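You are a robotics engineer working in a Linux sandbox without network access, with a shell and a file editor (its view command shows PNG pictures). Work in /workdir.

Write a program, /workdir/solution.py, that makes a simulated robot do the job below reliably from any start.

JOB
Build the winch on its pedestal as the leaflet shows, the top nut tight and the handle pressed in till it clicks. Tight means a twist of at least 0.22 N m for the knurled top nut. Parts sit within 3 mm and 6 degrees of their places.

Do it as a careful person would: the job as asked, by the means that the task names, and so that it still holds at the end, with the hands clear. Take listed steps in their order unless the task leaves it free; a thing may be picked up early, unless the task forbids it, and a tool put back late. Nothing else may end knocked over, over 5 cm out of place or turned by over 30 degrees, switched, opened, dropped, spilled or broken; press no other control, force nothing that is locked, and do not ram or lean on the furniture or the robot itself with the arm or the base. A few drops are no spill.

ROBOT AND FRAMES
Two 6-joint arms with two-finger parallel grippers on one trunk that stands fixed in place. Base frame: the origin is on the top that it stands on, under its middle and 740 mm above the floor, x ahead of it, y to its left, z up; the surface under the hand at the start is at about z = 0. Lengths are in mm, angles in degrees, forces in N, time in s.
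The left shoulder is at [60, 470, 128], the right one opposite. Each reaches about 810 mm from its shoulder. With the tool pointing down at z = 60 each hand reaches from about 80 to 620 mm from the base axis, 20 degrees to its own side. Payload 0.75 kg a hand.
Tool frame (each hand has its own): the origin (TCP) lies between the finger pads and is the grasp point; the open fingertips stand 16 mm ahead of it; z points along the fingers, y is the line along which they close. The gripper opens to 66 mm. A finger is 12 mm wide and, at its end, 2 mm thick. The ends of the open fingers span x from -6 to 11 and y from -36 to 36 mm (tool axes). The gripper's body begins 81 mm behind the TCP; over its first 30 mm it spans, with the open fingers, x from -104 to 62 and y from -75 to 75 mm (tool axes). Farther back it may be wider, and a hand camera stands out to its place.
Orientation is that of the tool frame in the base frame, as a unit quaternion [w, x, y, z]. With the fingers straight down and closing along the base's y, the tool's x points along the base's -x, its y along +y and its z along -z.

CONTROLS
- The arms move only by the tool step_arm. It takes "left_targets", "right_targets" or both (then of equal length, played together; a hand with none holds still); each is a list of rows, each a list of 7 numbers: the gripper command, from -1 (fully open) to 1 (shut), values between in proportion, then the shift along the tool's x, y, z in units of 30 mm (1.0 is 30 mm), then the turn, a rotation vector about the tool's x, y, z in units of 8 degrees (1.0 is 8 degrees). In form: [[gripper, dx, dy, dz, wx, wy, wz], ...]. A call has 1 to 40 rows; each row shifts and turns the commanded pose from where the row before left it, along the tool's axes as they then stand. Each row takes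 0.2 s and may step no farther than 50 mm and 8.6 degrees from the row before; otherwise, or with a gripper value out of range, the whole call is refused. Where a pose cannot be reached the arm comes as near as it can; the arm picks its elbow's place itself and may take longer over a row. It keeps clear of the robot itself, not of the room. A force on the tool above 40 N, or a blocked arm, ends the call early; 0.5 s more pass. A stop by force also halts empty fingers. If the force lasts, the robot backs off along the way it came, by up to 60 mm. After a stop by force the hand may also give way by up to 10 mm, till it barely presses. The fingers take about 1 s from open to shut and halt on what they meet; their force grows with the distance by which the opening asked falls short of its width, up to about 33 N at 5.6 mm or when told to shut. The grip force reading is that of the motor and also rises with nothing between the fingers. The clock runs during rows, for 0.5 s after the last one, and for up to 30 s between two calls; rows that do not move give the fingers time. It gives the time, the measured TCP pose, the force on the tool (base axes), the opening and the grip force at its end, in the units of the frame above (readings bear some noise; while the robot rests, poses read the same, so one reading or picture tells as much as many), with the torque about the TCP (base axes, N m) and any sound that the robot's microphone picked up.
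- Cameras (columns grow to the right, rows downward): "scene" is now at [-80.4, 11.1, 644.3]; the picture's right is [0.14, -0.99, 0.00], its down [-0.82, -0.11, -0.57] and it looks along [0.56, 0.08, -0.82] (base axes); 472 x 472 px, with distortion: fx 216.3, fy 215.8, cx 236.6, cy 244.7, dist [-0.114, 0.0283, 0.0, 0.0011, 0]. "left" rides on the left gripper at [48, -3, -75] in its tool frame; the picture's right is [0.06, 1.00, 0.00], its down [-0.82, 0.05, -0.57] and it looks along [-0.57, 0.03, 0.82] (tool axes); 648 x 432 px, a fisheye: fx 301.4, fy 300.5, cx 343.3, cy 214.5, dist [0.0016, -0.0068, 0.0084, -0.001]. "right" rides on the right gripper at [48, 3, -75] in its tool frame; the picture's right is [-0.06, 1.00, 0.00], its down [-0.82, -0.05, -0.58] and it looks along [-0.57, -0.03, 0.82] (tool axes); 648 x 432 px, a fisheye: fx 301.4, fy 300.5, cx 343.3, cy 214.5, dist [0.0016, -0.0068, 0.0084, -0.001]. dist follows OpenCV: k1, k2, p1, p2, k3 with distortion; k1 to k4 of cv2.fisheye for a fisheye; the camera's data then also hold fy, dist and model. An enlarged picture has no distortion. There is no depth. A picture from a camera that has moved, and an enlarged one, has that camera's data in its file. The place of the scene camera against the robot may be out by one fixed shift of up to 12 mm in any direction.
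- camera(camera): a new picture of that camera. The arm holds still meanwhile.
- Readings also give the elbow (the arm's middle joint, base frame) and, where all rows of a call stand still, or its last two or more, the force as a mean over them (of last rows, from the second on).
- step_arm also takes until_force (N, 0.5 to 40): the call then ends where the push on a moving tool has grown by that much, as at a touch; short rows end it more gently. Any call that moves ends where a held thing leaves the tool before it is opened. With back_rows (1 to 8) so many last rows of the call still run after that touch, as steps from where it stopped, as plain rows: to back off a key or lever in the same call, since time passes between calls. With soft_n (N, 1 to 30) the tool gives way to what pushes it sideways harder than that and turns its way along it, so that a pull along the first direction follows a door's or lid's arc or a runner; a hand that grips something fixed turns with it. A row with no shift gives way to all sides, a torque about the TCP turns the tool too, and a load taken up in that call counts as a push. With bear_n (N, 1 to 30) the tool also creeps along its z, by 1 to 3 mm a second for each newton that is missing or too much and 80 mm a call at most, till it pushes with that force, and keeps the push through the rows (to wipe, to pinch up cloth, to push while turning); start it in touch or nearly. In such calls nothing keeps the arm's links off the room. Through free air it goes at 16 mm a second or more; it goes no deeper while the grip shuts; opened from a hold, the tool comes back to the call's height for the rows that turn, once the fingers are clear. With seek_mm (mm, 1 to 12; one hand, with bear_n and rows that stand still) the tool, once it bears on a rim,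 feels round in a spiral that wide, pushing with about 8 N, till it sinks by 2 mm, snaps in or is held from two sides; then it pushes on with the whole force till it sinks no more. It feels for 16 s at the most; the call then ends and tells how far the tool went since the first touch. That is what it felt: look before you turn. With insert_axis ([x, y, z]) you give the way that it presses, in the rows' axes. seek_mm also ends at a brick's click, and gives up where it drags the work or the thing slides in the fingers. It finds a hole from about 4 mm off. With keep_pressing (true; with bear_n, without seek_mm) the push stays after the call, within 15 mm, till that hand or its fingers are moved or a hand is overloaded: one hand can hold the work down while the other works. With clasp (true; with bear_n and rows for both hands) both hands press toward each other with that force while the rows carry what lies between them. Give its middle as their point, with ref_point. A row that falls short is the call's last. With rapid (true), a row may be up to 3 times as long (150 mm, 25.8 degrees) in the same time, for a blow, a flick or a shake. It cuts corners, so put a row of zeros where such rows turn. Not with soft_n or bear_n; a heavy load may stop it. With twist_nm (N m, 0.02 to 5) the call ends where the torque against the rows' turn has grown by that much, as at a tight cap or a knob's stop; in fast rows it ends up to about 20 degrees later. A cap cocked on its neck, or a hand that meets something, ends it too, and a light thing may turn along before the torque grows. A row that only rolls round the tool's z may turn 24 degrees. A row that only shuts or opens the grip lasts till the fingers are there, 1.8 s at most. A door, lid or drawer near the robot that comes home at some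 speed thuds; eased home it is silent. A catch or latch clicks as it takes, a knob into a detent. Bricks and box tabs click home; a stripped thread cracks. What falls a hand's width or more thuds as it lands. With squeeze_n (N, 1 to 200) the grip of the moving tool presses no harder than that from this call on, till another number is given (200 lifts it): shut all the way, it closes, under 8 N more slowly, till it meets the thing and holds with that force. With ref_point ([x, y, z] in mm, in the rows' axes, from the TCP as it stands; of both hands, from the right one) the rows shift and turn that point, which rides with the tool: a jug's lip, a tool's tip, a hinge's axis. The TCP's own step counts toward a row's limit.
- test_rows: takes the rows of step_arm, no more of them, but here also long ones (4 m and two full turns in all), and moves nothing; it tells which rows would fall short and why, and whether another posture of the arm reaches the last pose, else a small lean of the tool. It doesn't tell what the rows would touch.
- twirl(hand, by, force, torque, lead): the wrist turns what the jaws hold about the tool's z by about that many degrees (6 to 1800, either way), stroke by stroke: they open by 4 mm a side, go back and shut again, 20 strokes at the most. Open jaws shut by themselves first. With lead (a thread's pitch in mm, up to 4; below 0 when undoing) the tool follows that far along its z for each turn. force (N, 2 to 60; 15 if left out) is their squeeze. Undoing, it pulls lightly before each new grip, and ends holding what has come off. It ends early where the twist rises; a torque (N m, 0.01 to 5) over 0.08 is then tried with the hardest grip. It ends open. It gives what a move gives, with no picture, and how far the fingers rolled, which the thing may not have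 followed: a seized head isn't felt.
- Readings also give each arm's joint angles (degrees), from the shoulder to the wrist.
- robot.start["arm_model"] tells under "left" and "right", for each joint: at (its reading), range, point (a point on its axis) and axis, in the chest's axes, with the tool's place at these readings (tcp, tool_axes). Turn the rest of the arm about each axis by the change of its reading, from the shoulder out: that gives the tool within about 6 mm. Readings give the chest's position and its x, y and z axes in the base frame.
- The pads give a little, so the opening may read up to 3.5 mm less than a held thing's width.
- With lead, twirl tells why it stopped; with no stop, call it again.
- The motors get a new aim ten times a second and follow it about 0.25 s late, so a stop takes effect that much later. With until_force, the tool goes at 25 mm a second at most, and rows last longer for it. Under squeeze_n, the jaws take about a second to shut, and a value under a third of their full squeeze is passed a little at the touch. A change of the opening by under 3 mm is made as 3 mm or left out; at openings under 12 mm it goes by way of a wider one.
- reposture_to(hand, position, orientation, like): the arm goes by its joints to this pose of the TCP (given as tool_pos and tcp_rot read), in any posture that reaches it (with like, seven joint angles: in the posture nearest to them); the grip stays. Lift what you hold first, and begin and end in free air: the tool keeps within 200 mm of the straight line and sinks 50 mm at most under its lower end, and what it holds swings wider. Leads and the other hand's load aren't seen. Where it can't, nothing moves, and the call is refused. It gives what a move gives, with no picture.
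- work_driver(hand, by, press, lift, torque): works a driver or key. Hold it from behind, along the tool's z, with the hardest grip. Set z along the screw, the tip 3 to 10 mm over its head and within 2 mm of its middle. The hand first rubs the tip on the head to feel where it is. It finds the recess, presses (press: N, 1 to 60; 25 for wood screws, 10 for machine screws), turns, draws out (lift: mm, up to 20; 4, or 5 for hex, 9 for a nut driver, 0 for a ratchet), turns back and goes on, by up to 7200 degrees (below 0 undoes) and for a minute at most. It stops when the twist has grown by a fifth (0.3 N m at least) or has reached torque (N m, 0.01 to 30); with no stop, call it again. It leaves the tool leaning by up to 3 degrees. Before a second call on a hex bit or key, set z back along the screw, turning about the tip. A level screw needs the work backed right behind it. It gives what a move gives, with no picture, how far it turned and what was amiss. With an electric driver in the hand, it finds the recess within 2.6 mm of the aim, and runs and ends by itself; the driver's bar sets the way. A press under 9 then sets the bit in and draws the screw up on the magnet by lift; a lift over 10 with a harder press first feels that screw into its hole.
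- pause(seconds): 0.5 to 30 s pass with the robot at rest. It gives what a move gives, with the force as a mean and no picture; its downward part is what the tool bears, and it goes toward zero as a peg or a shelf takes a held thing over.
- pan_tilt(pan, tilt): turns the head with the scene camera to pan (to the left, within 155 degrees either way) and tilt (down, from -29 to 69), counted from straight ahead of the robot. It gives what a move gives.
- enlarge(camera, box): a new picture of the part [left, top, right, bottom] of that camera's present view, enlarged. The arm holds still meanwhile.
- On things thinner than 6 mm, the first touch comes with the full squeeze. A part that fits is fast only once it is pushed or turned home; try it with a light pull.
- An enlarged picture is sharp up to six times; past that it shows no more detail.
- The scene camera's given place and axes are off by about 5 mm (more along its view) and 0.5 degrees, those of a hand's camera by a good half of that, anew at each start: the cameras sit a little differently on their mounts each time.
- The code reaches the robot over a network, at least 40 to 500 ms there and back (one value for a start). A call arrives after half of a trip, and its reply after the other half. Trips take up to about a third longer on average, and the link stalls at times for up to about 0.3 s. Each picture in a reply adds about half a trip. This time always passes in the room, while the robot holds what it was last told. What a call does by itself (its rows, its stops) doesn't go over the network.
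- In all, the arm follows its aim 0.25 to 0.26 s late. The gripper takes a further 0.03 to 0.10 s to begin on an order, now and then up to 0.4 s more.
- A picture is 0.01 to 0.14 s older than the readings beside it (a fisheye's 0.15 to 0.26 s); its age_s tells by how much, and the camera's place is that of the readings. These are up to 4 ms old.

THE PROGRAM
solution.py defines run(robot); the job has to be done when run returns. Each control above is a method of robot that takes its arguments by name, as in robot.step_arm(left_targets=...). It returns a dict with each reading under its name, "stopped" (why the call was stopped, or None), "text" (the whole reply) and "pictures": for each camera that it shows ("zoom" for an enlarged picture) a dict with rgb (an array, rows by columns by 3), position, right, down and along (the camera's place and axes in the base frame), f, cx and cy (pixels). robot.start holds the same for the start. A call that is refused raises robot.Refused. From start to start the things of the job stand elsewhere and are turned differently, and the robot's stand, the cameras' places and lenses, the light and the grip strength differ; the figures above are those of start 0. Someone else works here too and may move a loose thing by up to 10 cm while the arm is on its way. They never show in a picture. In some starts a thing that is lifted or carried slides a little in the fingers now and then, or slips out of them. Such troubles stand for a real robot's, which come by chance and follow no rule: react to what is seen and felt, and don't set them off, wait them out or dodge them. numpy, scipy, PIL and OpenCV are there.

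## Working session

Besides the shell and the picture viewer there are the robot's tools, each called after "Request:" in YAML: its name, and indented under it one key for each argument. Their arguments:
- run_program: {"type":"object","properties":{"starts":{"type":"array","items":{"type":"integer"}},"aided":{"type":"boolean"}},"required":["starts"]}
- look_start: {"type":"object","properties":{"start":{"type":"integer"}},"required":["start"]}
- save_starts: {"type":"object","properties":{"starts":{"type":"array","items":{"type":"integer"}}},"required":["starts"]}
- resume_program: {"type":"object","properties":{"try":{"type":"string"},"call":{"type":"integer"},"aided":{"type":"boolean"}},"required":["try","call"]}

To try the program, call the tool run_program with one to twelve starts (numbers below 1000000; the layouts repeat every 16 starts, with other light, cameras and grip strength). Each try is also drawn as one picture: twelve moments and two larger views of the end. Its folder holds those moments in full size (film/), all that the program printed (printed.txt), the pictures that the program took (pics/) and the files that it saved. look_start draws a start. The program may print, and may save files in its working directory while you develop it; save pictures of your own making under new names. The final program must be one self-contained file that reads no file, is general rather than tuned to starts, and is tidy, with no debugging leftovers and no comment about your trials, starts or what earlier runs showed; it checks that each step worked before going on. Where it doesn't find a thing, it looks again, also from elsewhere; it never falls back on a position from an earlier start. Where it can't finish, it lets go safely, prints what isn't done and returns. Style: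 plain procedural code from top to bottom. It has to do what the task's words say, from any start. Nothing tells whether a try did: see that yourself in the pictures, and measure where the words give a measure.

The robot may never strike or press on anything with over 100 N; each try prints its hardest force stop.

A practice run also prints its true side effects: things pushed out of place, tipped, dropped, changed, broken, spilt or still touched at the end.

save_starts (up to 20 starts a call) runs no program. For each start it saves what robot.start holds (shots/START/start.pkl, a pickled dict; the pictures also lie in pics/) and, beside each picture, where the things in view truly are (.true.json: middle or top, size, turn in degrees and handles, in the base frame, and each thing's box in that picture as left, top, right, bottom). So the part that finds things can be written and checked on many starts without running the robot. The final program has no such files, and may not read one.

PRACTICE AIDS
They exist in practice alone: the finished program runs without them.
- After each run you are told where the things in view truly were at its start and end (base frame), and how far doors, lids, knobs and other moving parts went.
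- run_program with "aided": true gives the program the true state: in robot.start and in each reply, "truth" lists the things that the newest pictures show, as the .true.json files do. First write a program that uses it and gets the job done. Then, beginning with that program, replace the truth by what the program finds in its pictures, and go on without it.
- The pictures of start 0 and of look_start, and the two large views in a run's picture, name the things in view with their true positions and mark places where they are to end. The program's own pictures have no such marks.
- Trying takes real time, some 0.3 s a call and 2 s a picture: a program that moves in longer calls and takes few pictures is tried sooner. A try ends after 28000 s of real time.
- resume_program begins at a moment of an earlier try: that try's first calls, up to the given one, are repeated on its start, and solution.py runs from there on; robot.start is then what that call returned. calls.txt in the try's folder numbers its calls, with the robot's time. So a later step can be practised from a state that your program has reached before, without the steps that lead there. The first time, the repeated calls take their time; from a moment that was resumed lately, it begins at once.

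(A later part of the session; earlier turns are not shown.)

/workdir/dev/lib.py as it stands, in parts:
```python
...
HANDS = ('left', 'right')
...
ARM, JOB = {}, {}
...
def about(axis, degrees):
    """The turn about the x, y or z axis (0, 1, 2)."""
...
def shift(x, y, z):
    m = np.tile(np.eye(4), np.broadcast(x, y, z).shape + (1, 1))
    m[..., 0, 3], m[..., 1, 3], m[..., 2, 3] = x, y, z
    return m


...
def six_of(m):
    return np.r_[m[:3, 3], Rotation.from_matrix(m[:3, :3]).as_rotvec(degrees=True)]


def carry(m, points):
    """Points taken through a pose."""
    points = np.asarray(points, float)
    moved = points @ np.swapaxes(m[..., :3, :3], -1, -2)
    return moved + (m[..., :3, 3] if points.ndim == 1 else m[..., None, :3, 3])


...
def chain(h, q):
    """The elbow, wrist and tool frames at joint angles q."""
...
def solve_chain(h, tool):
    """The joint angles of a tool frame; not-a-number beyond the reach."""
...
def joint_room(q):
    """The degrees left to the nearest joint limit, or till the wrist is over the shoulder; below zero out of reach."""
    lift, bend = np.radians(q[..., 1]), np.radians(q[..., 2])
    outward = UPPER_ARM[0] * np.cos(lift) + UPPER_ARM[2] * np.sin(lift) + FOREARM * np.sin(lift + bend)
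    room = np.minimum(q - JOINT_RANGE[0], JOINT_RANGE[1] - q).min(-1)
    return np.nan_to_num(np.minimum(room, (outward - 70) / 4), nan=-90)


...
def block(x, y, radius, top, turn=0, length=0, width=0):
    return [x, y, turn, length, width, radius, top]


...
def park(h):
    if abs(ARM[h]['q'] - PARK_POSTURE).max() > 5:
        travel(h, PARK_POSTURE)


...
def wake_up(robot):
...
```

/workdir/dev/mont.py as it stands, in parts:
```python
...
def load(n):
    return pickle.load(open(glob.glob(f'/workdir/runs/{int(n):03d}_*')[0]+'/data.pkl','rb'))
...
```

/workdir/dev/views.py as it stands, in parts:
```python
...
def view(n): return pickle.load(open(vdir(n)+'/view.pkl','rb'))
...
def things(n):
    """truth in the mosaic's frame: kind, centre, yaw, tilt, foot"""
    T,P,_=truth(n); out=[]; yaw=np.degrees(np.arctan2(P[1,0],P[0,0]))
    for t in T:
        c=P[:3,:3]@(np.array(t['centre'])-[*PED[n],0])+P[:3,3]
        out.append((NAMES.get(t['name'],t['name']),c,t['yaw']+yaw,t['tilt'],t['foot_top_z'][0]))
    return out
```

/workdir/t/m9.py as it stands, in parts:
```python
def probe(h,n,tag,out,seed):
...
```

```bash
cd /workdir && cat dev/views.py dev/fix1.py dev/debug.py t/aid.py t/m7.py; ls dev t shots runs | head -150
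```

```text
import pickle,glob,numpy as np
def vdir(n): return sorted(glob.glob(f'/workdir/runs/02[567]_start{n}'))[-1]
def view(n): return pickle.load(open(vdir(n)+'/view.pkl','rb'))
def truth(n): return pickle.load(open(vdir(n)+'/truth.pkl','rb'))
PED={0:(380,100),1:(330,50),2:(330,-50),3:(380,0),4:(380,200),5:(380,0),6:(330,50),7:(330,150),8:(380,100),9:(280,100),10:(380,100),11:(330,150),12:(330,100),13:(330,50),14:(380,0),15:(380,0)}
NAMES={'gear pin':'pin','drum washer':'washer','roller cage':'cage','stripper ring':'ring','feeder arm':'feeder','knurled top nut':'nut','lock-in handle':'handle'}
def things(n):
    """truth in the mosaic's frame: kind, centre, yaw, tilt, foot"""
    T,P,_=truth(n); out=[]; yaw=np.degrees(np.arctan2(P[1,0],P[0,0]))
    for t in T:
        c=P[:3,:3]@(np.array(t['centre'])-[*PED[n],0])+P[:3,3]
        out.append((NAMES.get(t['name'],t['name']),c,t['yaw']+yaw,t['tilt'],t['foot_top_z'][0]))
    return out
import sys; sys.path.insert(0,'/workdir/dev')
from lib import *
from views import *
RACK=[block(0,-46,0,17,0,27,69),block(0,-152,0,6,0,27,38),block(0,-146,0,12,0,27,3),block(0,-169,0,12,0,27,3),block(0,0,16,40)]
STAND=[block(0,0,21,22),block(0,-3,0,5,0,23,25),block(0,85,0,5,0,12,70),block(0,158,0,35,0,12,9)]
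def outline(b):
    x,y,t,l,w,r,z=b
    return circle(r,z,(x,y)) if l==0 else polygon(np.array([(l,w),(-l,w),(-l,-w),(l,-w)])+(x,y),z,3)
ims=[]
for n in map(int,sys.argv[1:]):
    v=view(n); P=truth(n)[1]; row=[]
    for B,off in ((STAND,(130,190)),(RACK,(115,-145))):
        M=P@shift(*off,0); E=carry(M,np.vstack([outline(b) for b in B])[:,:3]); u=pixels(v,E); c=(u.min(0)+u.max(0))/2; c=(c-(190,70)).astype(int)
        im=cv2.resize(v['rgb'][c[1]:c[1]+140,c[0]:c[0]+380],None,fx=2,fy=2,interpolation=cv2.INTER_CUBIC); im=(255*(im/255.)**.75).astype(np.uint8)
        for p in (u-c+0.5)*2-0.5: cv2.circle(im,(int(p[0]*16),int(p[1]*16)),14,(255,0,255),-1,cv2.LINE_AA,4)
        row.append(im)
    ims.append(np.hstack(row))
cv2.imwrite('/workdir/v/a.png',np.vstack(ims)[:,:,::-1])
import numpy as np, pickle, time, os, sys, cv2
np.set_printoptions(precision=2,suppress=True,linewidth=220)
DBG={'pics':[],'log':None,'t':0,'n':0,'truth':None,'calls':0,'keep':True,'fits':0}
def _sol():
    f=sys._getframe(2)
    return f.f_globals
def note(*a):
    if DBG['log'] is None: DBG['log']=open('log.txt','a'); DBG['t0']=time.time()
    print('[%4d %4.0f p%d]'%(DBG['t'],time.time()-DBG['t0'],DBG['n']),*[np.round(x,2) if isinstance(x,(float,np.floating)) else x for x in a],file=DBG['log'],flush=True)
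def note_call(h,reply):
    DBG['t']=reply['time_s']; DBG['calls']+=1
    if reply['stopped']: note('STOPPED',h,reply['stopped'],'|',reply['text'][:300])
    for l in reply['text'].split('\n'):
        if l and not l.startswith(('time_s','left_','right_','chest ','head pan','left joints allow','right joints allow')): note('TEXT',l[:400])
def note_settle(h,k,miss):
    DBG['settle']=(k,miss)
    if DBG.get('verbose'): note('  settle',k,miss)
def note_picture(p,reply):
    p['n']=DBG['n']; DBG['n']+=1
    if reply.get('truth'): DBG['truth']=reply['truth']; p['truth']=reply['truth']
    if DBG['keep']:
        os.makedirs('pk',exist_ok=True); pickle.dump(p,open('pk/%03d.pkl'%p['n'],'wb'))
def note_fit(p,seen,edges_from,tag=''):
    g=sys._getframe(1).f_globals
    if not DBG.get('draw',True): return
    E=edges_from(np.linalg.inv(seen)[:3,3],p); u=g['project'](p,g['carry'](seen,E[:,:3])); ok=g['uncovered'](p,u)
    im=p.setdefault('drawn',(255*(p['rgb']/255.)**.7).astype(np.uint8)[:,:,::-1].copy())
    for x,k in zip(u,ok):
        if np.abs(x).max()<5000: cv2.circle(im,(int(x[0]*16),int(x[1]*16)),14,(255,0,255) if k else (0,0,255),-1,cv2.LINE_AA,4)
    cv2.putText(im,'%d %s'%(p['n'],tag),(3,16),0,0.6,(0,255,255),1,cv2.LINE_AA)
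    os.makedirs('fit',exist_ok=True); cv2.imwrite('fit/%03d.jpg'%p['n'],im,[cv2.IMWRITE_JPEG_QUALITY,90])
def note_plan(thing,plan):
    g=plan['grip']; lean=np.degrees(np.arctan2(g[2,0],-g[2,2]))
    note('PLAN',thing['kind'],thing['pose'][:3,3],plan['hand'],'lean %.0f score %.1f'%(lean,plan['score']),{k:float(v) for k,v in plan.items() if k in('angle','seat_spin','release')},plan['relay'][:2,3] if 'relay' in plan else '')
def note_creep(h,change,moved,bias):
    if DBG.get('verbose'): note('    creep',change,moved,bias)
NAMES={'gear pin':'pin','drum washer':'washer','roller cage':'cage','stripper ring':'ring','feeder arm':'feeder','knurled top nut':'nut'}
def truth_pedestal(robot):
    tr={t['name']:t for t in robot.start['truth']}
    ped=np.round((np.array(tr['drum washer']['centre'])+[-115,304,0]-[330,0,0])/50)*50+[330,0,0]
    JOB['pedestal']=shift(ped[0],ped[1],0); x,y=ped[:2]
    JOB['fixtures']=pedestal_blocks()+[block(x+335,y+6,5,270,0,95,215),block(-40,0,60,700),block(60,470,90,170),block(60,-470,90,170),block(300,0,5,120,0,600,800)]
    return ped
def truth_things(truth):
    JOB['things']=[]
    for t in truth:
        k=NAMES.get(t['name'],t['name'])
        if k in KINDS:
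            M=shift(t['centre'][0],t['centre'][1],t['foot_top_z'][0])@about(2,t['yaw'])
            if k=='feeder': M=M@about(2,-90)@shift(-17,0,0)
            JOB['things'].append(dict(kind=k,pose=M,state='loose'))
        elif 'handle' in k: JOB['fixtures'].append(block(*t['centre'][:2],18,t['foot_top_z'][1],t['yaw'],100))
    x,y=JOB['pedestal'][:2,3]+(115,-304)
    JOB['fixtures']+=[block(x,y+114,1,17,0,27,69),block(x,y,1,6,0,27,45),block(x,y+13,1,12,0,27,3),block(x,y-10,1,12,0,27,3),block(x,y+159,16,40)]
def show_truth(robot,h,names):
    T=robot.camera(camera=h).get('truth')
    for t in T:
        if NAMES.get(t['name'],t['name']) in names and norm(np.array(t['centre'][:2])-JOB['pedestal'][:2,3])<100: note('TRUTH',t['name'],np.array(t['centre'])-JOB['pedestal'][:3,3],t['yaw'],t['tilt'],t['foot_top_z'])
def save_state(name='state.pkl'):
    pickle.dump(({h:dict(ARM[h],reply=None) for h in HANDS},{k:v for k,v in JOB.items() if k not in('robot','hook')},DBG['t']),open(name,'wb'))
def load_state(robot,path):
    A,J,_=pickle.load(open(path,'rb')); JOB.update(J,robot=robot)
    JOB.setdefault('tried',[])
    for h in HANDS: ARM[h]=dict(dict(thing=None,weight=0,bias=np.zeros(6)),**A[h])
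    for t in JOB['things']: t.setdefault('step',dict(on='pedestal'))
    if 'left_tool_pos' in robot.start: take_readings(robot.start)
def quick_start(robot,path):
    """no calibration: take it from an earlier run of the same start"""
    wake_up(robot); truth_pedestal(robot); JOB['base']=dict(kind='pedestal',pose=JOB['pedestal'],state='built')
    for h in HANDS: park(h)
    A,J,_=pickle.load(open(path,'rb')); JOB.update(J,robot=robot); JOB['fixtures']+=[block(60,470,90,170),block(60,-470,90,170)]
    for h in HANDS: ARM[h].update({k:A[h][k] for k in('errors','knowledge','sightings','eye','eye_doubt','mount')})
def refresh(robot,kind):
    """aided stand-in for re-finding"""
    for tilt,pan in ((58,0),(58,40),(58,-40)):
        robot.pan_tilt(pan=pan,tilt=tilt)
        for t in robot.camera(camera='scene')['truth']:
            if NAMES.get(t['name'],t['name'])==kind:
                th=[x for x in JOB['things'] if x['kind']==kind and x['state']!='built'][0]
                note('REFRESH',t)
                M=shift(*t['centre'][:2],0)@about(2,t['yaw'])
                if kind=='feeder': M=M@about(2,-90)@shift(-17,0,0)
                th.update(pose=M,state='loose'); return
def run(robot):
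    wake_up(robot); DBG['keep']=False
    robot_blocks=[block(-40,0,60,700),block(60,470,90,170),block(60,-470,90,170)]
    JOB['fixtures']=robot_blocks+[block(300,0,5,190,0,600,800),block(750,0,5,280,0,250,800)]
    for h in HANDS: park(h)
    find_pedestal()
    view=overview('scene',(-90,760),(-660,700),290); view['rgb']=view['rgb'].round().astype(np.uint8)
    pickle.dump(view,open('view.pkl','wb')); cv2.imwrite('view.jpg',view['rgb'][:,:,::-1])
    pickle.dump((robot.start['truth'],JOB['pedestal'],JOB['head_error']),open('truth.pkl','wb'))
dev:
__pycache__
base.py
callof.py
debug.py
ed.py
err1.py
err2.py
fake.py
fing.py
fix1.py
fm.py
fr1.py
fr2.py
h1.py
kin.py
lag1.py
ld.py
lib.py
m7.py
mont.py
mot.py
ped1.py
ped2.pkl
ped2.py
ped_cams.pkl
pnp0.py
r4.py
s1.py
s2.py
sec2.py
sect.py
tone1.py
trk.py
views.py

runs:
002_start1
003_start0
004_start0
005_start0
006_start0
007_start2
008_start0
008_start2
008_start7
009_start0
010_start0
011_start0
012_start2
012_start3
012_start4
013_start2
014_start2
015_start2
016_start2
017_start2
018_start2
019_start2
020_start2
021_start2
022_start2
023_start2
024_start2
025_start12
025_start9
026_start0
026_start1
026_start2
026_start3
026_start4
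026_start5
026_start6
027_start10
027_start11
027_start13
027_start14
027_start15
027_start7
027_start8
028_start2
029_start2
030_start2
031_start2
032_start2

shots:
0
1
10
11
12
13
14
15
2
3
4
5
6
7
8
9

t:
aid.py
first
m1.py
m2.py
m3.py
m4.py
m5.py
m6.py
m7.py
m8.py
m9.py
```

```bash
cd /workdir; cat dev/fake.py; cat /tmp/r.py; cat build.py
```

```text
"""a crude stand-in for the robot (blank pictures, measure() returns its guess), to shake out bugs"""
import pickle,sys,os,numpy as np
FK=os.environ.get('FK','/tmp/fk'); os.makedirs(FK,exist_ok=True); os.chdir(FK)
if os.path.exists('log.txt'): os.remove('log.txt')
G={'__name__':'sol'}; exec(compile(open('/workdir/solution.py').read(),'solution.py','exec'),G); globals().update({k:v for k,v in G.items() if k!='__name__'})
DBG['keep']=False
class Robot:
    class Refused(Exception): pass
    def __init__(s,n,state=None):
        s.start=pickle.load(open(f'/workdir/shots/{n}/start.pkl','rb')); s.t=0; s.calls=0; s.pics=0; s.rows=0; s.w={h:66. for h in HANDS}; s.cmd={}; s.twist=0
        for h in HANDS:
            if state: s.cmd[h]=chain(h,state[h]['aim'])[2]
            else:
                q=np.delete(s.start[h+'_joint angles'],2); s.cmd[h]=chain(h,q+droop(h,q)[0])[2]
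        if state: s.start.update(s.reply())
        s.start.setdefault('truth',[])
    def reply(s,stopped=None):
        r=dict(time_s=s.t,stopped=stopped,text='',truth=[])
        for h in HANDS:
            a=solve_chain(h,s.cmd[h]); assert np.isfinite(a).all(),'out of reach'
            q=a-droop(h,a)[0]; q=a-droop(h,q)[0]; T=chain(h,q)[2]
            r.update({h+'_tool_pos':T[:3,3].tolist(),h+'_tcp_rot':np.roll(Rotation.from_matrix(T[:3,:3]).as_quat(),1).tolist(),h+'_grip_width':s.w[h],h+'_force':[0,0,0],h+'_moment':[0,0,0],h+'_finger_force':0,h+'_joint angles':np.insert(q,2,0).tolist()})
        return r
    def step_arm(s,left_targets=None,right_targets=None,**k):
        s.calls+=1; stopped=None
        for h,rows in (('left',left_targets),('right',right_targets)):
            if not rows: continue
            assert 1<=len(rows)<=40
            for row in rows:
                d=np.array(row[1:])*[30,30,30,8,8,8]; assert np.isfinite(d).all() and norm(d[:3])<=50 and norm(d[3:])<=8.6 and abs(row[0])<=1,d
                s.cmd[h]=s.cmd[h]@pose(d); s.t+=0.2; s.rows+=1
            w=33*(1-row[0])
            if w<1:
                tip=carry(hand_pose(h),(3,0,10))
                near=[t for t in JOB['things'] if t['state']=='held' and t['hand']==h] or sorted(JOB['things'],key=lambda t:min(norm(carry(pose_of(t),p)-tip) for p in ((0,0,height_of(t['kind'])-5),(0,0,height_of(t['kind'])/2),(BALANCE*(t['kind']=='handle'),0,height_of(t['kind'])-5))))
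                w=KINDS[near[0]['kind']]['width']-1.5 if near and s.w[h]>5 else 0
            s.w[h]=w
        if 'twist_nm' in k:
            s.twist+=1
            if s.twist>8: stopped='twist'
        s.t+=0.5; return s.reply(stopped)
    def reposture_to(s,hand,position,orientation,like=None):
        T=shift(*position); T[:3,:3]=Rotation.from_quat(np.roll(orientation,-1)).as_matrix(); s.cmd[hand]=T; s.calls+=1; return s.reply()
    def camera(s,camera,box=None):
        s.pics+=1; return dict(s.reply(),pictures={camera:dict(s.start['pictures'][camera])})
    enlarge=camera
    def pan_tilt(s,pan,tilt): return s.reply()
    def pause(s,seconds): return s.reply()
def blind():
    G['measure']=lambda pictures,thing,*a,**k:(pose_of(thing),0.9)
exec(open('/workdir/dev/fake.py').read()); blind()
import time; t0=time.time()
r=Robot(2); r.start['truth']=[dict(name='drum washer',centre=[445,-354,15])]
try: run(r)
finally: print(r.calls,r.pics,r.rows,time.time()-t0); os.system('grep PLAN log.txt; tail -5 log.txt')
"""python build.py [main.py] [--final]: joins src/NN_*.py (and a test main) into solution.py"""
import sys,glob
final='--final' in sys.argv; mains=[a for a in sys.argv[1:] if not a.startswith('--')]
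txt=''.join(open(f).read() for f in sorted(glob.glob('/workdir/src/[0-9]*.py')))
if final: txt=''.join(l for l in txt.splitlines(True) if not l.rstrip().endswith('#D')).rstrip()+'\n'
else:
    txt=txt.replace('from debug import *','import sys; sys.path.insert(0,"/workdir/dev")\nimport debug, importlib; importlib.reload(debug)\nfrom debug import *')
    open('/workdir/dev/lib.py','w').write(txt)
    txt+=''.join(open(m).read()+'\n' for m in mains)
open('/workdir/solution.py','w').write(txt); compile(txt,'solution.py','exec'); print(len(txt.splitlines()),'lines')
```

```bash
cd /workdir && python -c "
import sys; sys.path.insert(0,'dev')
from views import *
import cv2
ims=[]
for n in (0,5):
    v=view(n); print(v['rgb'].shape, v['f'], v['cx'], v['cy'], v['pose'][:3,3])
    ims.append(cv2.resize(v['rgb'],None,fx=.75,fy=.75,interpolation=cv2.INTER_AREA))
cv2.imwrite('v/a.png',ims[1][:,:,::-1])
for t in things(5): print(t)
"
```

```text
(1275, 2040, 3) 945.7532525552217 1051.8787716779425 1269.672878197604 [-86.44858547  -1.25251445 630.50216837]
(1275, 2040, 3) 948.637536478999 1046.2384063843851 1269.6860045860942 [-86.45733639   2.50772908 632.42502432]
('pin', array([ 668.28837525, -293.61134653,   15.        ]), np.float64(115.9652100953773), 0, 0.0)
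('gear', array([ 408.3181759, -244.453484 ,    6.       ]), np.float64(-153.0347899046227), 0, 0.0)
('gear', array([524.43655819, -49.52395495,   6.        ]), np.float64(92.9652100953773), 0, 0.0)
('pawl', array([ 441.38556883, -133.473542  ,    7.        ]), np.float64(-68.0347899046227), 0, 0.0)
('pawl', array([478.42867309, -62.49602143,   7.        ]), np.float64(-30.0347899046227), 0, 0.0)
('pawl', array([ 288.38316824, -137.38063992,    7.        ]), np.float64(141.9652100953773), 0, 0.0)
('pawl', array([ 261.25809036, -343.36420759,    7.        ]), np.float64(-31.0347899046227), 0, 0.0)
('washer', array([ 494.28415694, -300.50569273,   15.        ]), np.float64(-90.0347899046227), 0, 12.0)
('cage', array([153.42448262, -69.29868068,  12.        ]), np.float64(32.9652100953773), 0, 0.0)
('cage', array([ 260.31941758, -242.36361901,   12.        ]), np.float64(-55.0347899046227), 0, 0.0)
('spacer', array([ 573.29992953, -274.55366619,    5.        ]), np.float64(153.9652100953773), 0, 0.0)
('drum', array([362.58353006, 192.57436657,  50.        ]), np.float64(-174.0347899046227), 0, 0.0)
('deep jaw', array([128.56171405, 156.71645762,  17.        ]), np.float64(-141.0347899046227), 0, 0.0)
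('ring', array([331.74808652, 463.59313976,   5.        ]), np.float64(172.9652100953773), 0, 0.0)
('flat jaw', array([181.64367606, 291.68425122,   8.        ]), np.float64(69.9652100953773), 0, 0.0)
('feeder', array([ 386.23742257, -377.44010112,    5.        ]), np.float64(-85.0347899046227), 0, 0.0)
```

View /workdir/v/a.png

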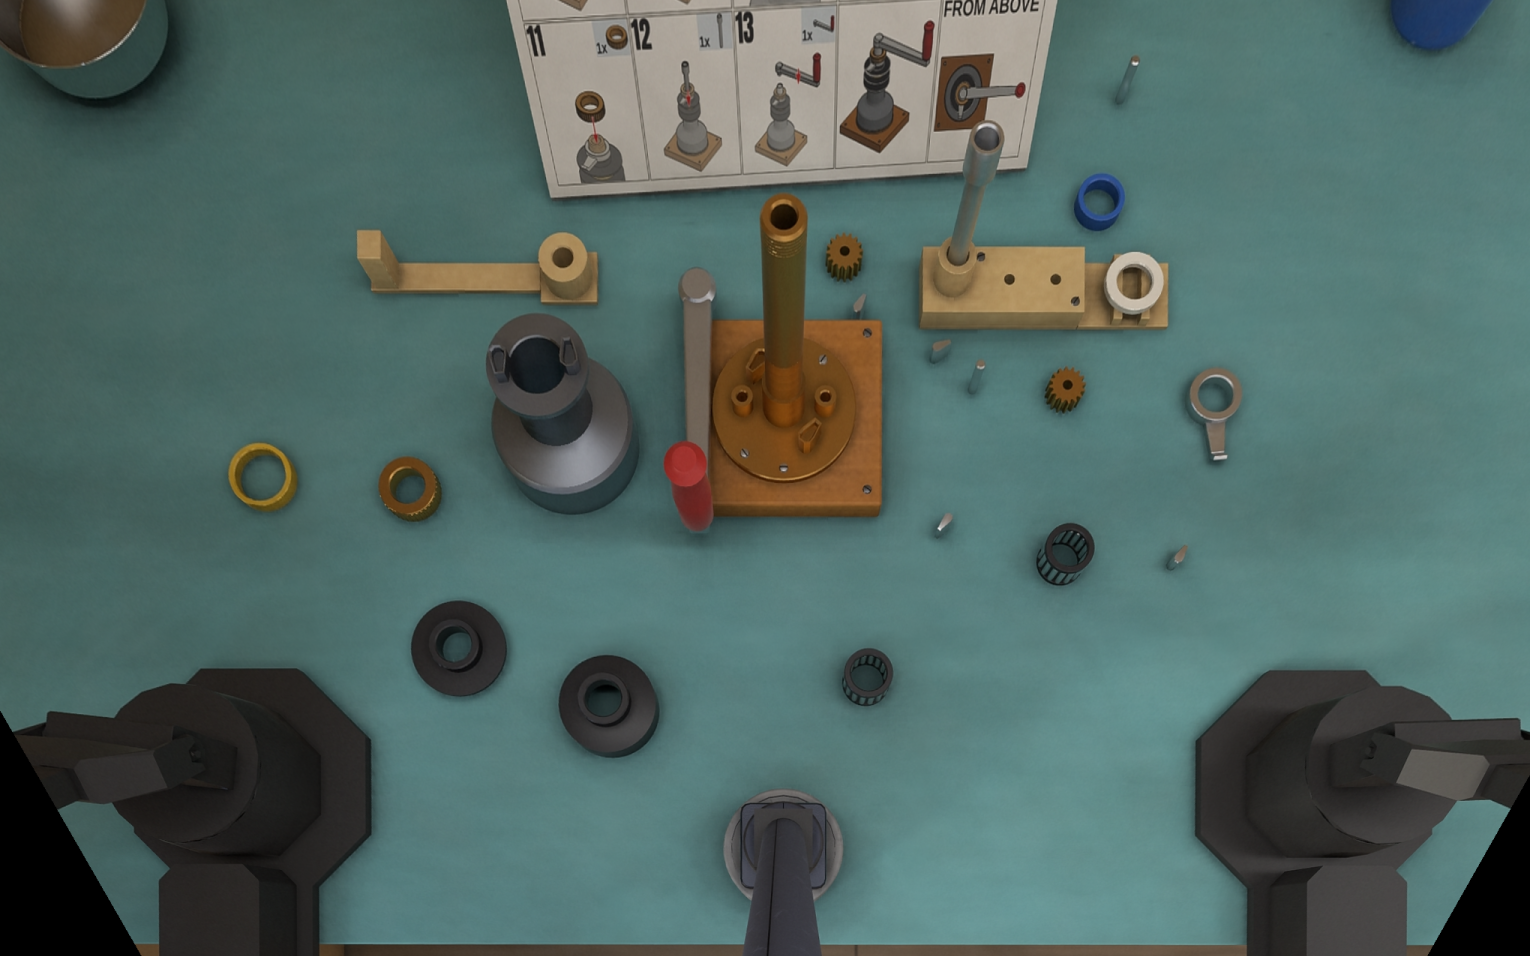

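```bash
cd /workdir && grep -rn "robot's body" runs/*/log.txt runs/*/printed.txt runs/*/calls.txt 2>/dev/null | cut -c1-700 | head; grep -n -B6 -A6 "robot's body" runs/0*/log.txt | cut -c1-260 | head -40; python - <<'E'
import json,glob
names={}
for f in glob.glob('/workdir/shots/*/pics/*.true.json'):
    T=json.load(open(f))
    T=T if isinstance(T,list) else T.get('things',T)
    for t in T:
        names.setdefault(t['name'],[]).append(t)
for k,v in names.items():
    if k in('dish','oil can') or len(v)<60: print(k,len(v),[ (t.get('centre'),t.get('size')) for t in v[:4]])
E
```

```text
runs/019_start2/log.txt:2:[   9    0 p0] TEST 11 right hand would fall short: row 3, 4, 5 (row 3: the arm would meet the robot's body; short by 6.0 mm and 2.0 degrees; no clear posture reaches the last pose from here; it does with the tool turned by [-22.0, 12.0, -17.0] degrees about the base axes) ['stopped', 'text', 'right hand would fall short', 'truth', 'pictures']
runs/019_start2/log.txt:3:[  11    1 p0] TEXT right hand out of reach, approached as far as the arm can: row 3 (row 3: the arm would meet the robot's body; short by 5.0 mm and 2.0 degrees)
runs/020_start2/log.txt:147:[ 527  192 p40] TEXT right hand out of reach, approached as far as the arm can: row 1 (row 1: the arm would meet the robot's body; short by 8.0 mm and 0.0 degrees)
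runs/020_start2/log.txt:148:[ 528  192 p40] TEXT right hand out of reach, approached as far as the arm can: row 1 (row 1: the arm would meet the robot's body; short by 9.0 mm and 1.0 degrees)
runs/019_start2/log.txt-1-[   9    0 p0] [ 13.02 -36.24 151.62  -3.3   57.45   6.92] [ 13.01 -36.62 151.34  -3.46  57.18   6.88]
runs/019_start2/log.txt:2:[   9    0 p0] TEST 11 right hand would fall short: row 3, 4, 5 (row 3: the arm would meet the robot's body; short by 6.0 mm and 2.0 degrees; no clear posture reaches the last pose from here; it does with the tool turned by [-22.0, 12
runs/019_start2/log.txt:3:[  11    1 p0] TEXT right hand out of reach, approached as far as the arm can: row 3 (row 3: the arm would meet the robot's body; short by 5.0 mm and 2.0 degrees)
runs/019_start2/log.txt-4-[  11    1 p0] [ 40.03 -45.02 158.06 -15.24  64.91  32.61] [ 88.29 -59.34 167.99 -36.16  79.3   78.62] [ 179.4 -431.9   71.1] [ 177.14 -432.26   74.46]
runs/019_start2/log.txt-5-[  11    1 p0] TEST 10 every row is in reach ['stopped', 'text', 'every row is in reach', 'truth', 'pictures']
runs/019_start2/log.txt-6-[  14    1 p0] [ 18.83 -22.49 106.31 -11.44 112.97  20.8 ] [ 53.26 -49.51 117.89 -20.92 114.39  46.01]
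--
runs/020_start2/log.txt-141-[ 511  186 p37] TRUTH drum washer [ 0.  0. 55.] 90.0 0 [52.0, 57.0]
runs/020_start2/log.txt-142-[ 511  187 p38] measure washer [ 0.22  0.26  0.99  0.   -0.   -0.  ] 0.88 73
runs/020_start2/log.txt-143-[ 511  187 p38] STEP 7 cage
runs/020_start2/log.txt-144-[ 511  187 p38] PLAN cage [ 139. -280.    0.] right lean -40 score 27.8 {'seat_spin': 195.0, 'release': 2.0, 'spin': 80.0} 
runs/020_start2/log.txt-145-[ 519  189 p39] measure cage [-0.81 -1.37 -4.16 -0.   -0.    0.  ] 0.84 196
runs/020_start2/log.txt-146-[ 524  191 p40] measure cage [-1.39  3.21  2.04 -0.   -0.    0.  ] 0.86 175
runs/020_start2/log.txt:147:[ 527  192 p40] TEXT right hand out of reach, approached as far as the arm can: row 1 (row 1: the arm would meet the robot's body; short by 8.0 mm and 0.0 degrees)
runs/020_start2/log.txt:148:[ 528  192 p40] TEXT right hand out of reach, approached as far as the arm can: row 1 (row 1: the arm would meet the robot's body; short by 9.0 mm and 1.0 degrees)
runs/020_start2/log.txt-149-[ 528  192 p40] at grip 0 [ 1.48  1.73  8.67  0.36 -0.08  0.08]
runs/020_start2/log.txt-150-[ 530  193 p40] gripped cage 40.2 33.2 [ 0.51 -0.09 -8.02 -0.21 -0.05  0.  ]
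runs/020_start2/log.txt-151-[ 532  194 p40] lifted 40.2
runs/020_start2/log.txt-152-[ 542  198 p41] measure cage [ 0.18 -0.    0.21  0.02  0.3   0.  ] 0.96 135
runs/020_start2/log.txt-153-[ 542  199 p42] measure pedestal [3.17 1.55 1.69 0.04 0.01 0.  ] 0.68 117
runs/020_start2/log.txt-154-[ 556  205 p42] over 7 [-0.21 -0.04  0.74 -0.34 -0.5  -0.16]
drum washer 48 [([495.0, -304.0, 15.0], [50.0, 50.0, 5.0]), ([495.0, -304.0, 15.0], [50.0, 50.0, 5.0]), ([495.0, -304.0, 15.0], [50.0, 50.0, 5.0]), ([494.0, -186.0, 14.0], [50.0, 50.0, 5.0])]
spacer 48 [([541.0, -396.0, 5.0], [41.0, 41.0, 10.0]), ([541.0, -396.0, 5.0], [41.0, 41.0, 10.0]), ([541.0, -396.0, 5.0], [41.0, 41.0, 10.0]), ([147.0, -178.0, 5.0], [41.0, 41.0, 10.0])]
drum 48 [([399.0, 168.0, 50.0], [120.0, 120.0, 99.0]), ([399.0, 168.0, 50.0], [120.0, 120.0, 99.0]), ([399.0, 168.0, 50.0], [120.0, 120.0, 99.0]), ([386.0, 292.0, 50.0], [120.0, 120.0, 99.0])]
deep jaw 48 [([408.0, 297.0, 17.0], [84.0, 84.0, 34.0]), ([408.0, 297.0, 17.0], [84.0, 84.0, 34.0]), ([408.0, 297.0, 17.0], [84.0, 84.0, 34.0]), ([294.0, 514.0, 17.0], [84.0, 84.0, 34.0])]
stripper ring 48 [([137.0, 46.0, 5.0], [55.0, 55.0, 9.0]), ([137.0, 46.0, 5.0], [55.0, 55.0, 9.0]), ([137.0, 46.0, 5.0], [55.0, 55.0, 9.0]), ([253.0, 195.0, 5.0], [55.0, 55.0, 9.0])]
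flat jaw 48 [([161.0, 338.0, 8.0], [84.0, 84.0, 15.0]), ([161.0, 338.0, 8.0], [84.0, 84.0, 15.0]), ([161.0, 338.0, 8.0], [84.0, 84.0, 15.0]), ([94.0, 272.0, 8.0], [84.0, 84.0, 15.0])]
feeder arm 12 [([381.0, -393.0, 5.0], [46.0, 80.0, 9.0]), ([381.0, -393.0, 5.0], [46.0, 80.0, 9.0]), ([381.0, -393.0, 5.0], [46.0, 80.0, 9.0]), ([387.0, -381.0, 5.0], [46.0, 80.0, 9.0])]
```

```bash
cd /workdir && cat > t/m10.py <<'E'
def run(robot):
    wake_up(robot); DBG['keep']=False
    JOB['fixtures']=[block(-40,0,60,700),block(60,470,90,170),block(60,-470,90,170),block(300,0,5,190,0,600,800),block(750,0,5,280,0,250,800)]
    for h in HANDS: park(h)
    rng=np.random.default_rng(0); out=[]; h='right'
    while len(out)<330:
        x,y=rng.uniform(-20,260),rng.uniform(-480,40)
        lean=rng.choice([0,-40,40,-25,25,-55]); turn=rng.uniform(0,360)
        T=shift(x,y,np.arange(330,9,-10.))@about(2,turn)@about(1,-lean)@about(0,180)
        q=solve_chain(h,T); ok=joint_room(q)>2
        if not ok[-8:].any() or not ok[:10].any(): continue
        a=ok.argmax(); b=a
        while b+1<len(q) and ok[b+1] and abs(q[b+1]-q[b]).max()<15: b+=1
        if b-a<12: continue
        way=list(np.linspace(ARM[h]['aim'],q[a],9))+list(q[a+1:b+1][:31])
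        tools=chain(h,np.array(way))[2]
        rows=[[-1.0]+(six_of(inv(u)@v)/[30,30,30,8,8,8]).tolist() for u,v in zip(tools,tools[1:])]
        try: text=robot.test_rows(right_targets=rows)['text']
        except robot.Refused as e: text='REFUSED '+str(e)
        out.append((np.array(way[1:]),text))
    pickle.dump(out,open('probe.pkl','wb'))
E
python build.py t/aid.py t/m10.py
```

```text
1805 lines
```

Request:
run_program:
  starts: [2]
  aided: true

```text
start 2: the program ran to its end; ended at 108 s after 334 calls; force stops 0; side effects: none; picture: runs/033_start2/film.png
truly, at the start (base frame, mm): gear pin middle [319.0, -367.0, 15.0], turned 167.0 degrees; gear middle [540.0, -288.0, 6.0], turned -173.0 degrees; gear pin middle [545.0, 47.0, 15.0], turned -89.0 degrees; gear middle [507.0, -121.0, 6.0], turned -17.0 degrees; pawl middle [272.0, -248.0, 7.0], turned 91.0 degrees; pawl middle [344.0, -246.0, 7.0], turned 6.0 degrees; pawl middle [334.0, -152.0, 7.0], turned -161.0 degrees; pawl middle [250.0, -204.0, 7.0], turned -159.0 degrees; drum washer middle [445.0, -354.0, 15.0], turned -90.0 degrees; roller cage middle [441.0, 31.0, 12.0], turned -104.0 degrees; roller cage middle [139.0, -280.0, 12.0], turned -128.0 degrees; spacer middle [267.0, -442.0, 5.0], turned -159.0 degrees; drum middle [299.0, 147.0, 50.0], turned 152.0 degrees; deep jaw middle [610.0, 273.0, 17.0], turned 4.0 degrees; stripper ring middle [88.0, 103.0, 5.0], turned 174.0 degrees; flat jaw middle [146.0, 311.0, 8.0], turned 63.0 degrees
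truly, at the end (base frame, mm): gear pin middle [319.0, -367.0, 15.0], turned 167.0 degrees; gear middle [540.0, -288.0, 6.0], turned -173.0 degrees; gear pin middle [545.0, 47.0, 15.0], turned -89.0 degrees; gear middle [507.0, -121.0, 6.0], turned -17.0 degrees; pawl middle [272.0, -248.0, 7.0], turned 91.0 degrees; pawl middle [344.0, -246.0, 7.0], turned 6.0 degrees; pawl middle [334.0, -152.0, 7.0], turned -161.0 degrees; pawl middle [250.0, -204.0, 7.0], turned -159.0 degrees; drum washer middle [445.0, -354.0, 15.0], turned -90.0 degrees; roller cage middle [441.0, 31.0, 12.0], turned -104.0 degrees; roller cage middle [139.0, -280.0, 12.0], turned -128.0 degrees; spacer middle [267.0, -442.0, 5.0], turned -159.0 degrees; drum middle [299.0, 147.0, 50.0], turned 152.0 degrees; deep jaw middle [610.0, 273.0, 17.0], turned 4.0 degrees; stripper ring middle [88.0, 103.0, 5.0], turned 174.0 degrees; flat jaw middle [146.0, 311.0, 8.0], turned 63.0 degrees
```

```bash
cd /workdir && cat > /tmp/p.py <<'E'
import sys; sys.path.insert(0,'/workdir/dev')
from lib import *
import collections
out=pickle.load(open('/workdir/runs/033_start2/probe.pkl','rb'))
c=collections.Counter(re.sub(r'[-\d.,]+','',t)[:110] for w,t in out)
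for k,v in c.most_common(12): print(v,k)
n=0
for w,t in out:
    m=re.search(r"row (\d+): the arm would meet",t)
    if m:
        k=int(m.group(1))-1; e,wr,T=chain('right',w[k]); n+=1
        if n<60: print(k,'tcp',T[:3,3].round(),'wrist',wr[:3,3].round(),'blk',carry(T,(-95,0,-100)).round(),'q',w[k].round())
print(n)
E
python /tmp/p.py
```

```text
219 every row is in reach
18 right hand would fall short: row          (row : the arm would meet the robot's body; short by  mm and  degree
11 right hand would fall short: row           (row : the arm would meet the robot's body; short by  mm and  degre
10 right hand would fall short: row      (row : the arm would meet the robot's body; short by  mm and  degrees; n
7 right hand would fall short: row            (row : the arm would meet the robot's body; short by  mm and  degr
6 right hand would fall short: row   (row : the arm would meet the robot's body; short by  mm and  degrees; no c
6 right hand would fall short: row       (row : the arm would meet the robot's body; short by  mm and  degrees; 
5 right hand would fall short: row     (row : the arm would meet the robot's body; short by  mm and  degrees; no
5 right hand would fall short: row    (row : the arm would meet the robot's body; short by  mm and  degrees; no 
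4 right hand would fall short: row         (row : the arm would meet the robot's body; short by  mm and  degrees
4 right hand would fall short: row                  (row : the arm would meet the robot's body; short by  mm and
4 right hand would fall short: row        (row : the arm would meet the robot's body; short by  mm and  degrees;
12 tcp [-19. -34. 280.] wrist [141.   0. 395.] blk [  8. -28. 415.] q [  80.   24.   62.   54.  110. -100.]
37 tcp [ 184. -389.   30.] wrist [ 184. -389.  230.] blk [ 276. -364.  130.] q [ 33. -27. 157.   0.  50.  18.]
21 tcp [  93. -377.  100.] wrist [ 201. -307.  253.] blk [  86. -381.  238.] q [  49.  -16.  143.   10.   92. -167.]
37 tcp [ 244. -290.   30.] wrist [ 177. -342.  211.] blk [ 143. -369.   80.] q [  47.  -17.  154.  -13.   18. -159.]
27 tcp [156.   2.  90.] wrist [ 33.  38. 243.] blk [ 25.  41. 106.] q [ 93.  36.  72. -37.  88. -64.]
24 tcp [ 96. -98. 160.] wrist [ 19. -63. 341.] blk [-21. -45. 210.] q [ 96.  11.  92. -21.  90. -57.]
7 tcp [  12. -101.  300.] wrist [-64. -64. 481.] blk [-103.  -44.  350.] q [107.  15.  60. -21. 121. -55.]
31 tcp [ 181. -472.   90.] wrist [ 181. -472.  290.] blk [ 276. -464.  190.] q [ -1. -43. 152.   0.  71.  -5.]
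35 tcp [ 240. -446.   50.] wrist [ 194. -375.  231.] blk [ 170. -338.  100.] q [ 35. -23. 154. -31.  55. -68.]
33 tcp [  -1. -301.   70.] wrist [ 124. -328.  223.] blk [ -10. -299.  208.] q [  66.  -23.  156.   44.   65. -128.]
30 tcp [ 222. -449.  100.] wrist [ 102. -338.  215.] blk [ 202. -430.  235.] q [ 72. -26. 160. -49.  81. 139.]
17 tcp [  66. -340.  180.] wrist [ 173. -464.  295.] blk [  84. -360.  315.] q [   3.  -46.  152.   43.  109. -127.]
27 tcp [ 142. -379.   90.] wrist [ 226. -367.  271.] blk [ 269. -360.  140.] q [ 32. -23. 144.  10.  82.  20.]
7 tcp [  5.  31. 310.] wrist [-71.  -6. 491.] blk [ 44.  50. 441.] q [106.  37.  21. -27. 115.  67.]
19 tcp [-18. -78. 200.] wrist [ 53. -33. 381.] blk [ 90. -10. 250.] q [91. 15. 78. 21. 99. 60.]
28 tcp [ 142. -377.   90.] wrist [ 112. -298.  271.] blk [  96. -258.  140.] q [ 73. -26. 147. -15.  80. -32.]
30 tcp [ 143. -459.  100.] wrist [ 143. -459.  300.] blk [ 230. -419.  200.] q [  7. -55. 154.   0.  81. -17.]
34 tcp [ 232. -435.   60.] wrist [ 171. -322.  213.] blk [ 236. -443.  198.] q [ 53. -15. 152. -39.  68. 138.]
34 tcp [  18. -317.   60.] wrist [   0. -400.  241.] blk [  28. -275.  191.] q [130. -46. 163. -26.  50.  68.]
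28 tcp [ 183. -437.  100.] wrist [ 234. -504.  281.] blk [ 260. -539.  150.] q [-11. -28. 146.  17.  82.  37.]
27 tcp [ 190. -435.   90.] wrist [ 265. -473.  271.] blk [ 304. -493.  140.] q [ -1. -21. 143.  11.  81.  22.]
32 tcp [ -19. -312.   80.] wrist [ 145. -322.  195.] blk [   9. -314.  215.] q [  60.  -13.  156.   49.   76. -146.]
22 tcp [ 54. -48.  90.] wrist [164.  18. 243.] blk [171.  23. 106.] q [78. 34. 76. 28. 99. 44.]
29 tcp [ 193. -423.  110.] wrist [  83. -357.  263.] blk [ 200. -427.  248.] q [ 79. -42. 157. -38.  82. 121.]
21 tcp [ 35.  25. 130.] wrist [ 35.  25. 330.] blk [128.  44. 230.] q [93. 29. 67.  0. 84. 82.]
11 tcp [  34. -419.  200.] wrist [ 118. -416.  381.] blk [ 162. -414.  250.] q [ 43. -57. 139.  18. 116.  46.]
29 tcp [  75. -322.  110.] wrist [ -23. -406.  263.] blk [  82. -317.  248.] q [142. -45. 159. -40.  79. 114.]
36 tcp [ 213. -345.   40.] wrist [ 186. -425.  221.] blk [ 172. -467.   90.] q [ 20. -29. 160.  33.  37. 103.]
9 tcp [  59. -100.  280.] wrist [-10. -50. 461.] blk [-45. -25. 330.] q [ 99.  14.  65. -20. 118. -51.]
30 tcp [ 112. -367.  100.] wrist [ 112. -367.  300.] blk [ 171. -442.  200.] q [ 63. -46. 151.  -0.  75. 115.]
30 tcp [  42. -333.  100.] wrist [ 154. -397.  253.] blk [ 161. -402.  116.] q [ 38. -39. 158.  37.  81.  55.]
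24 tcp [ 165. -436.   90.] wrist [ 176. -308.  243.] blk [ 177. -299.  106.] q [ 54. -18. 147. -19.  87. -23.]
33 tcp [   3. -312.   70.] wrist [  87. -326.  251.] blk [ 130. -334.  120.] q [ 79. -31. 155.  29.  61.  74.]
30 tcp [80. -4. 70.] wrist [ 80.  -4. 270.] blk [ 79.  91. 170.] q [88. 26. 84.  0. 70. -3.]
35 tcp [ 49. -61.  50.] wrist [130. -86. 231.] blk [ 172. -100.  100.] q [ 80.  16. 108.  30.  56.  80.]
36 tcp [  62. -272.   40.] wrist [ -54. -327.  193.] blk [ -62. -331.   56.] q [129. -11. 154. -48.  58. -43.]
13 tcp [ 98.  20. 200.] wrist [-27.  53. 353.] blk [106.  18. 338.] q [ 99.  38.  47. -38. 109. 106.]
37 tcp [ 166. -365.   30.] wrist [ 166. -365.  230.] blk [ 251. -322.  130.] q [ 44. -27. 157.   0.  50.  17.]
25 tcp [ 214. -472.  150.] wrist [  83. -375.  265.] blk [ 192. -456.  285.] q [ 77. -48. 159. -49.  95. 121.]
28 tcp [ 120. -377.  110.] wrist [  43. -340.  291.] blk [   4. -322.  160.] q [ 97. -41. 151. -21.  85. -53.]
35 tcp [97. 34. 50.] wrist [ 63. -43. 231.] blk [ 45. -83. 100.] q [  90.   22.   99.  -16.   38. -145.]
28 tcp [ 161. -376.  120.] wrist [  33. -366.  273.] blk [  24. -365.  136.] q [105. -46. 157. -37.  86. -62.]
33 tcp [ 209. -416.   70.] wrist [ 209. -416.  270.] blk [ 154. -338.  170.] q [  20.  -31.  150.   -0.   61. -105.]
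36 tcp [ 217. -409.   40.] wrist [ 218. -324.  221.] blk [ 219. -281.   90.] q [ 43. -11. 146. -20.  64. -35.]
16 tcp [  70. -399.  180.] wrist [ -14. -395.  361.] blk [ -58. -393.  230.] q [135. -51. 141. -17. 108. -45.]
22 tcp [ 146. -372.   90.] wrist [ 245. -290.  243.] blk [ 251. -285.  106.] q [ 44.  -7. 136.   3.  91.   4.]
7 tcp [-17.   4. 290.] wrist [-17.   4. 490.] blk [-23. -91. 390.] q [  99.   34.   26.   -0.  120. -167.]
26 tcp [ 101. -325.   80.] wrist [ 263. -349.  195.] blk [ 128. -329.  215.] q [  31.   -2.  144.   31.   87. -157.]
25 tcp [  84. -370.  110.] wrist [  13. -324.  291.] blk [ 121. -394.  241.] q [108. -35. 148. -16.  87. 144.]
29 tcp [103.  38. 110.] wrist [-16. -75. 225.] blk [ 83.  19. 245.] q [101.  19. 105. -72.  47. 106.]
28 tcp [ 163. -386.  120.] wrist [  37. -361.  273.] blk [ 171. -387.  258.] q [102. -45. 156. -36.  87. 121.]
20 tcp [ -11. -386.  160.] wrist [ 117. -374.  313.] blk [ -19. -387.  298.] q [  59.  -48.  149.   32.  103. -126.]
27 tcp [ 138. -381.   90.] wrist [ 129. -296.  271.] blk [ 125. -253.  140.] q [ 68. -25. 146. -11.  82. -24.]
29 tcp [ -7. -59. 110.] wrist [ 100. -130.  263.] blk [-14. -54. 248.] q [ 83.   5. 116.  49.  50. -94.]
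32 tcp [ 220. -480.   80.] wrist [ 179. -358.  233.] blk [ 223. -488.  218.] q [ 43. -24. 154. -38.  73. 134.]
37 tcp [ 74. -83.  30.] wrist [  -6. -109.  211.] blk [116. -69. 161.] q [100.  15. 115. -32.  51. 103.]
34 tcp [  29. -279.   60.] wrist [  50. -361.  241.] blk [  61. -403.  110.] q [ 95. -40. 161.   7.  34. 165.]
26 tcp [   6. -354.   90.] wrist [ -39. -283.  271.] blk [ -63. -246.  140.] q [118. -19. 141.  -2.  83.  -4.]
21 tcp [   2. -425.  120.] wrist [ -50. -358.  301.] blk [ -77. -324.  170.] q [134. -35. 146.   3.  94.   6.]
111
```

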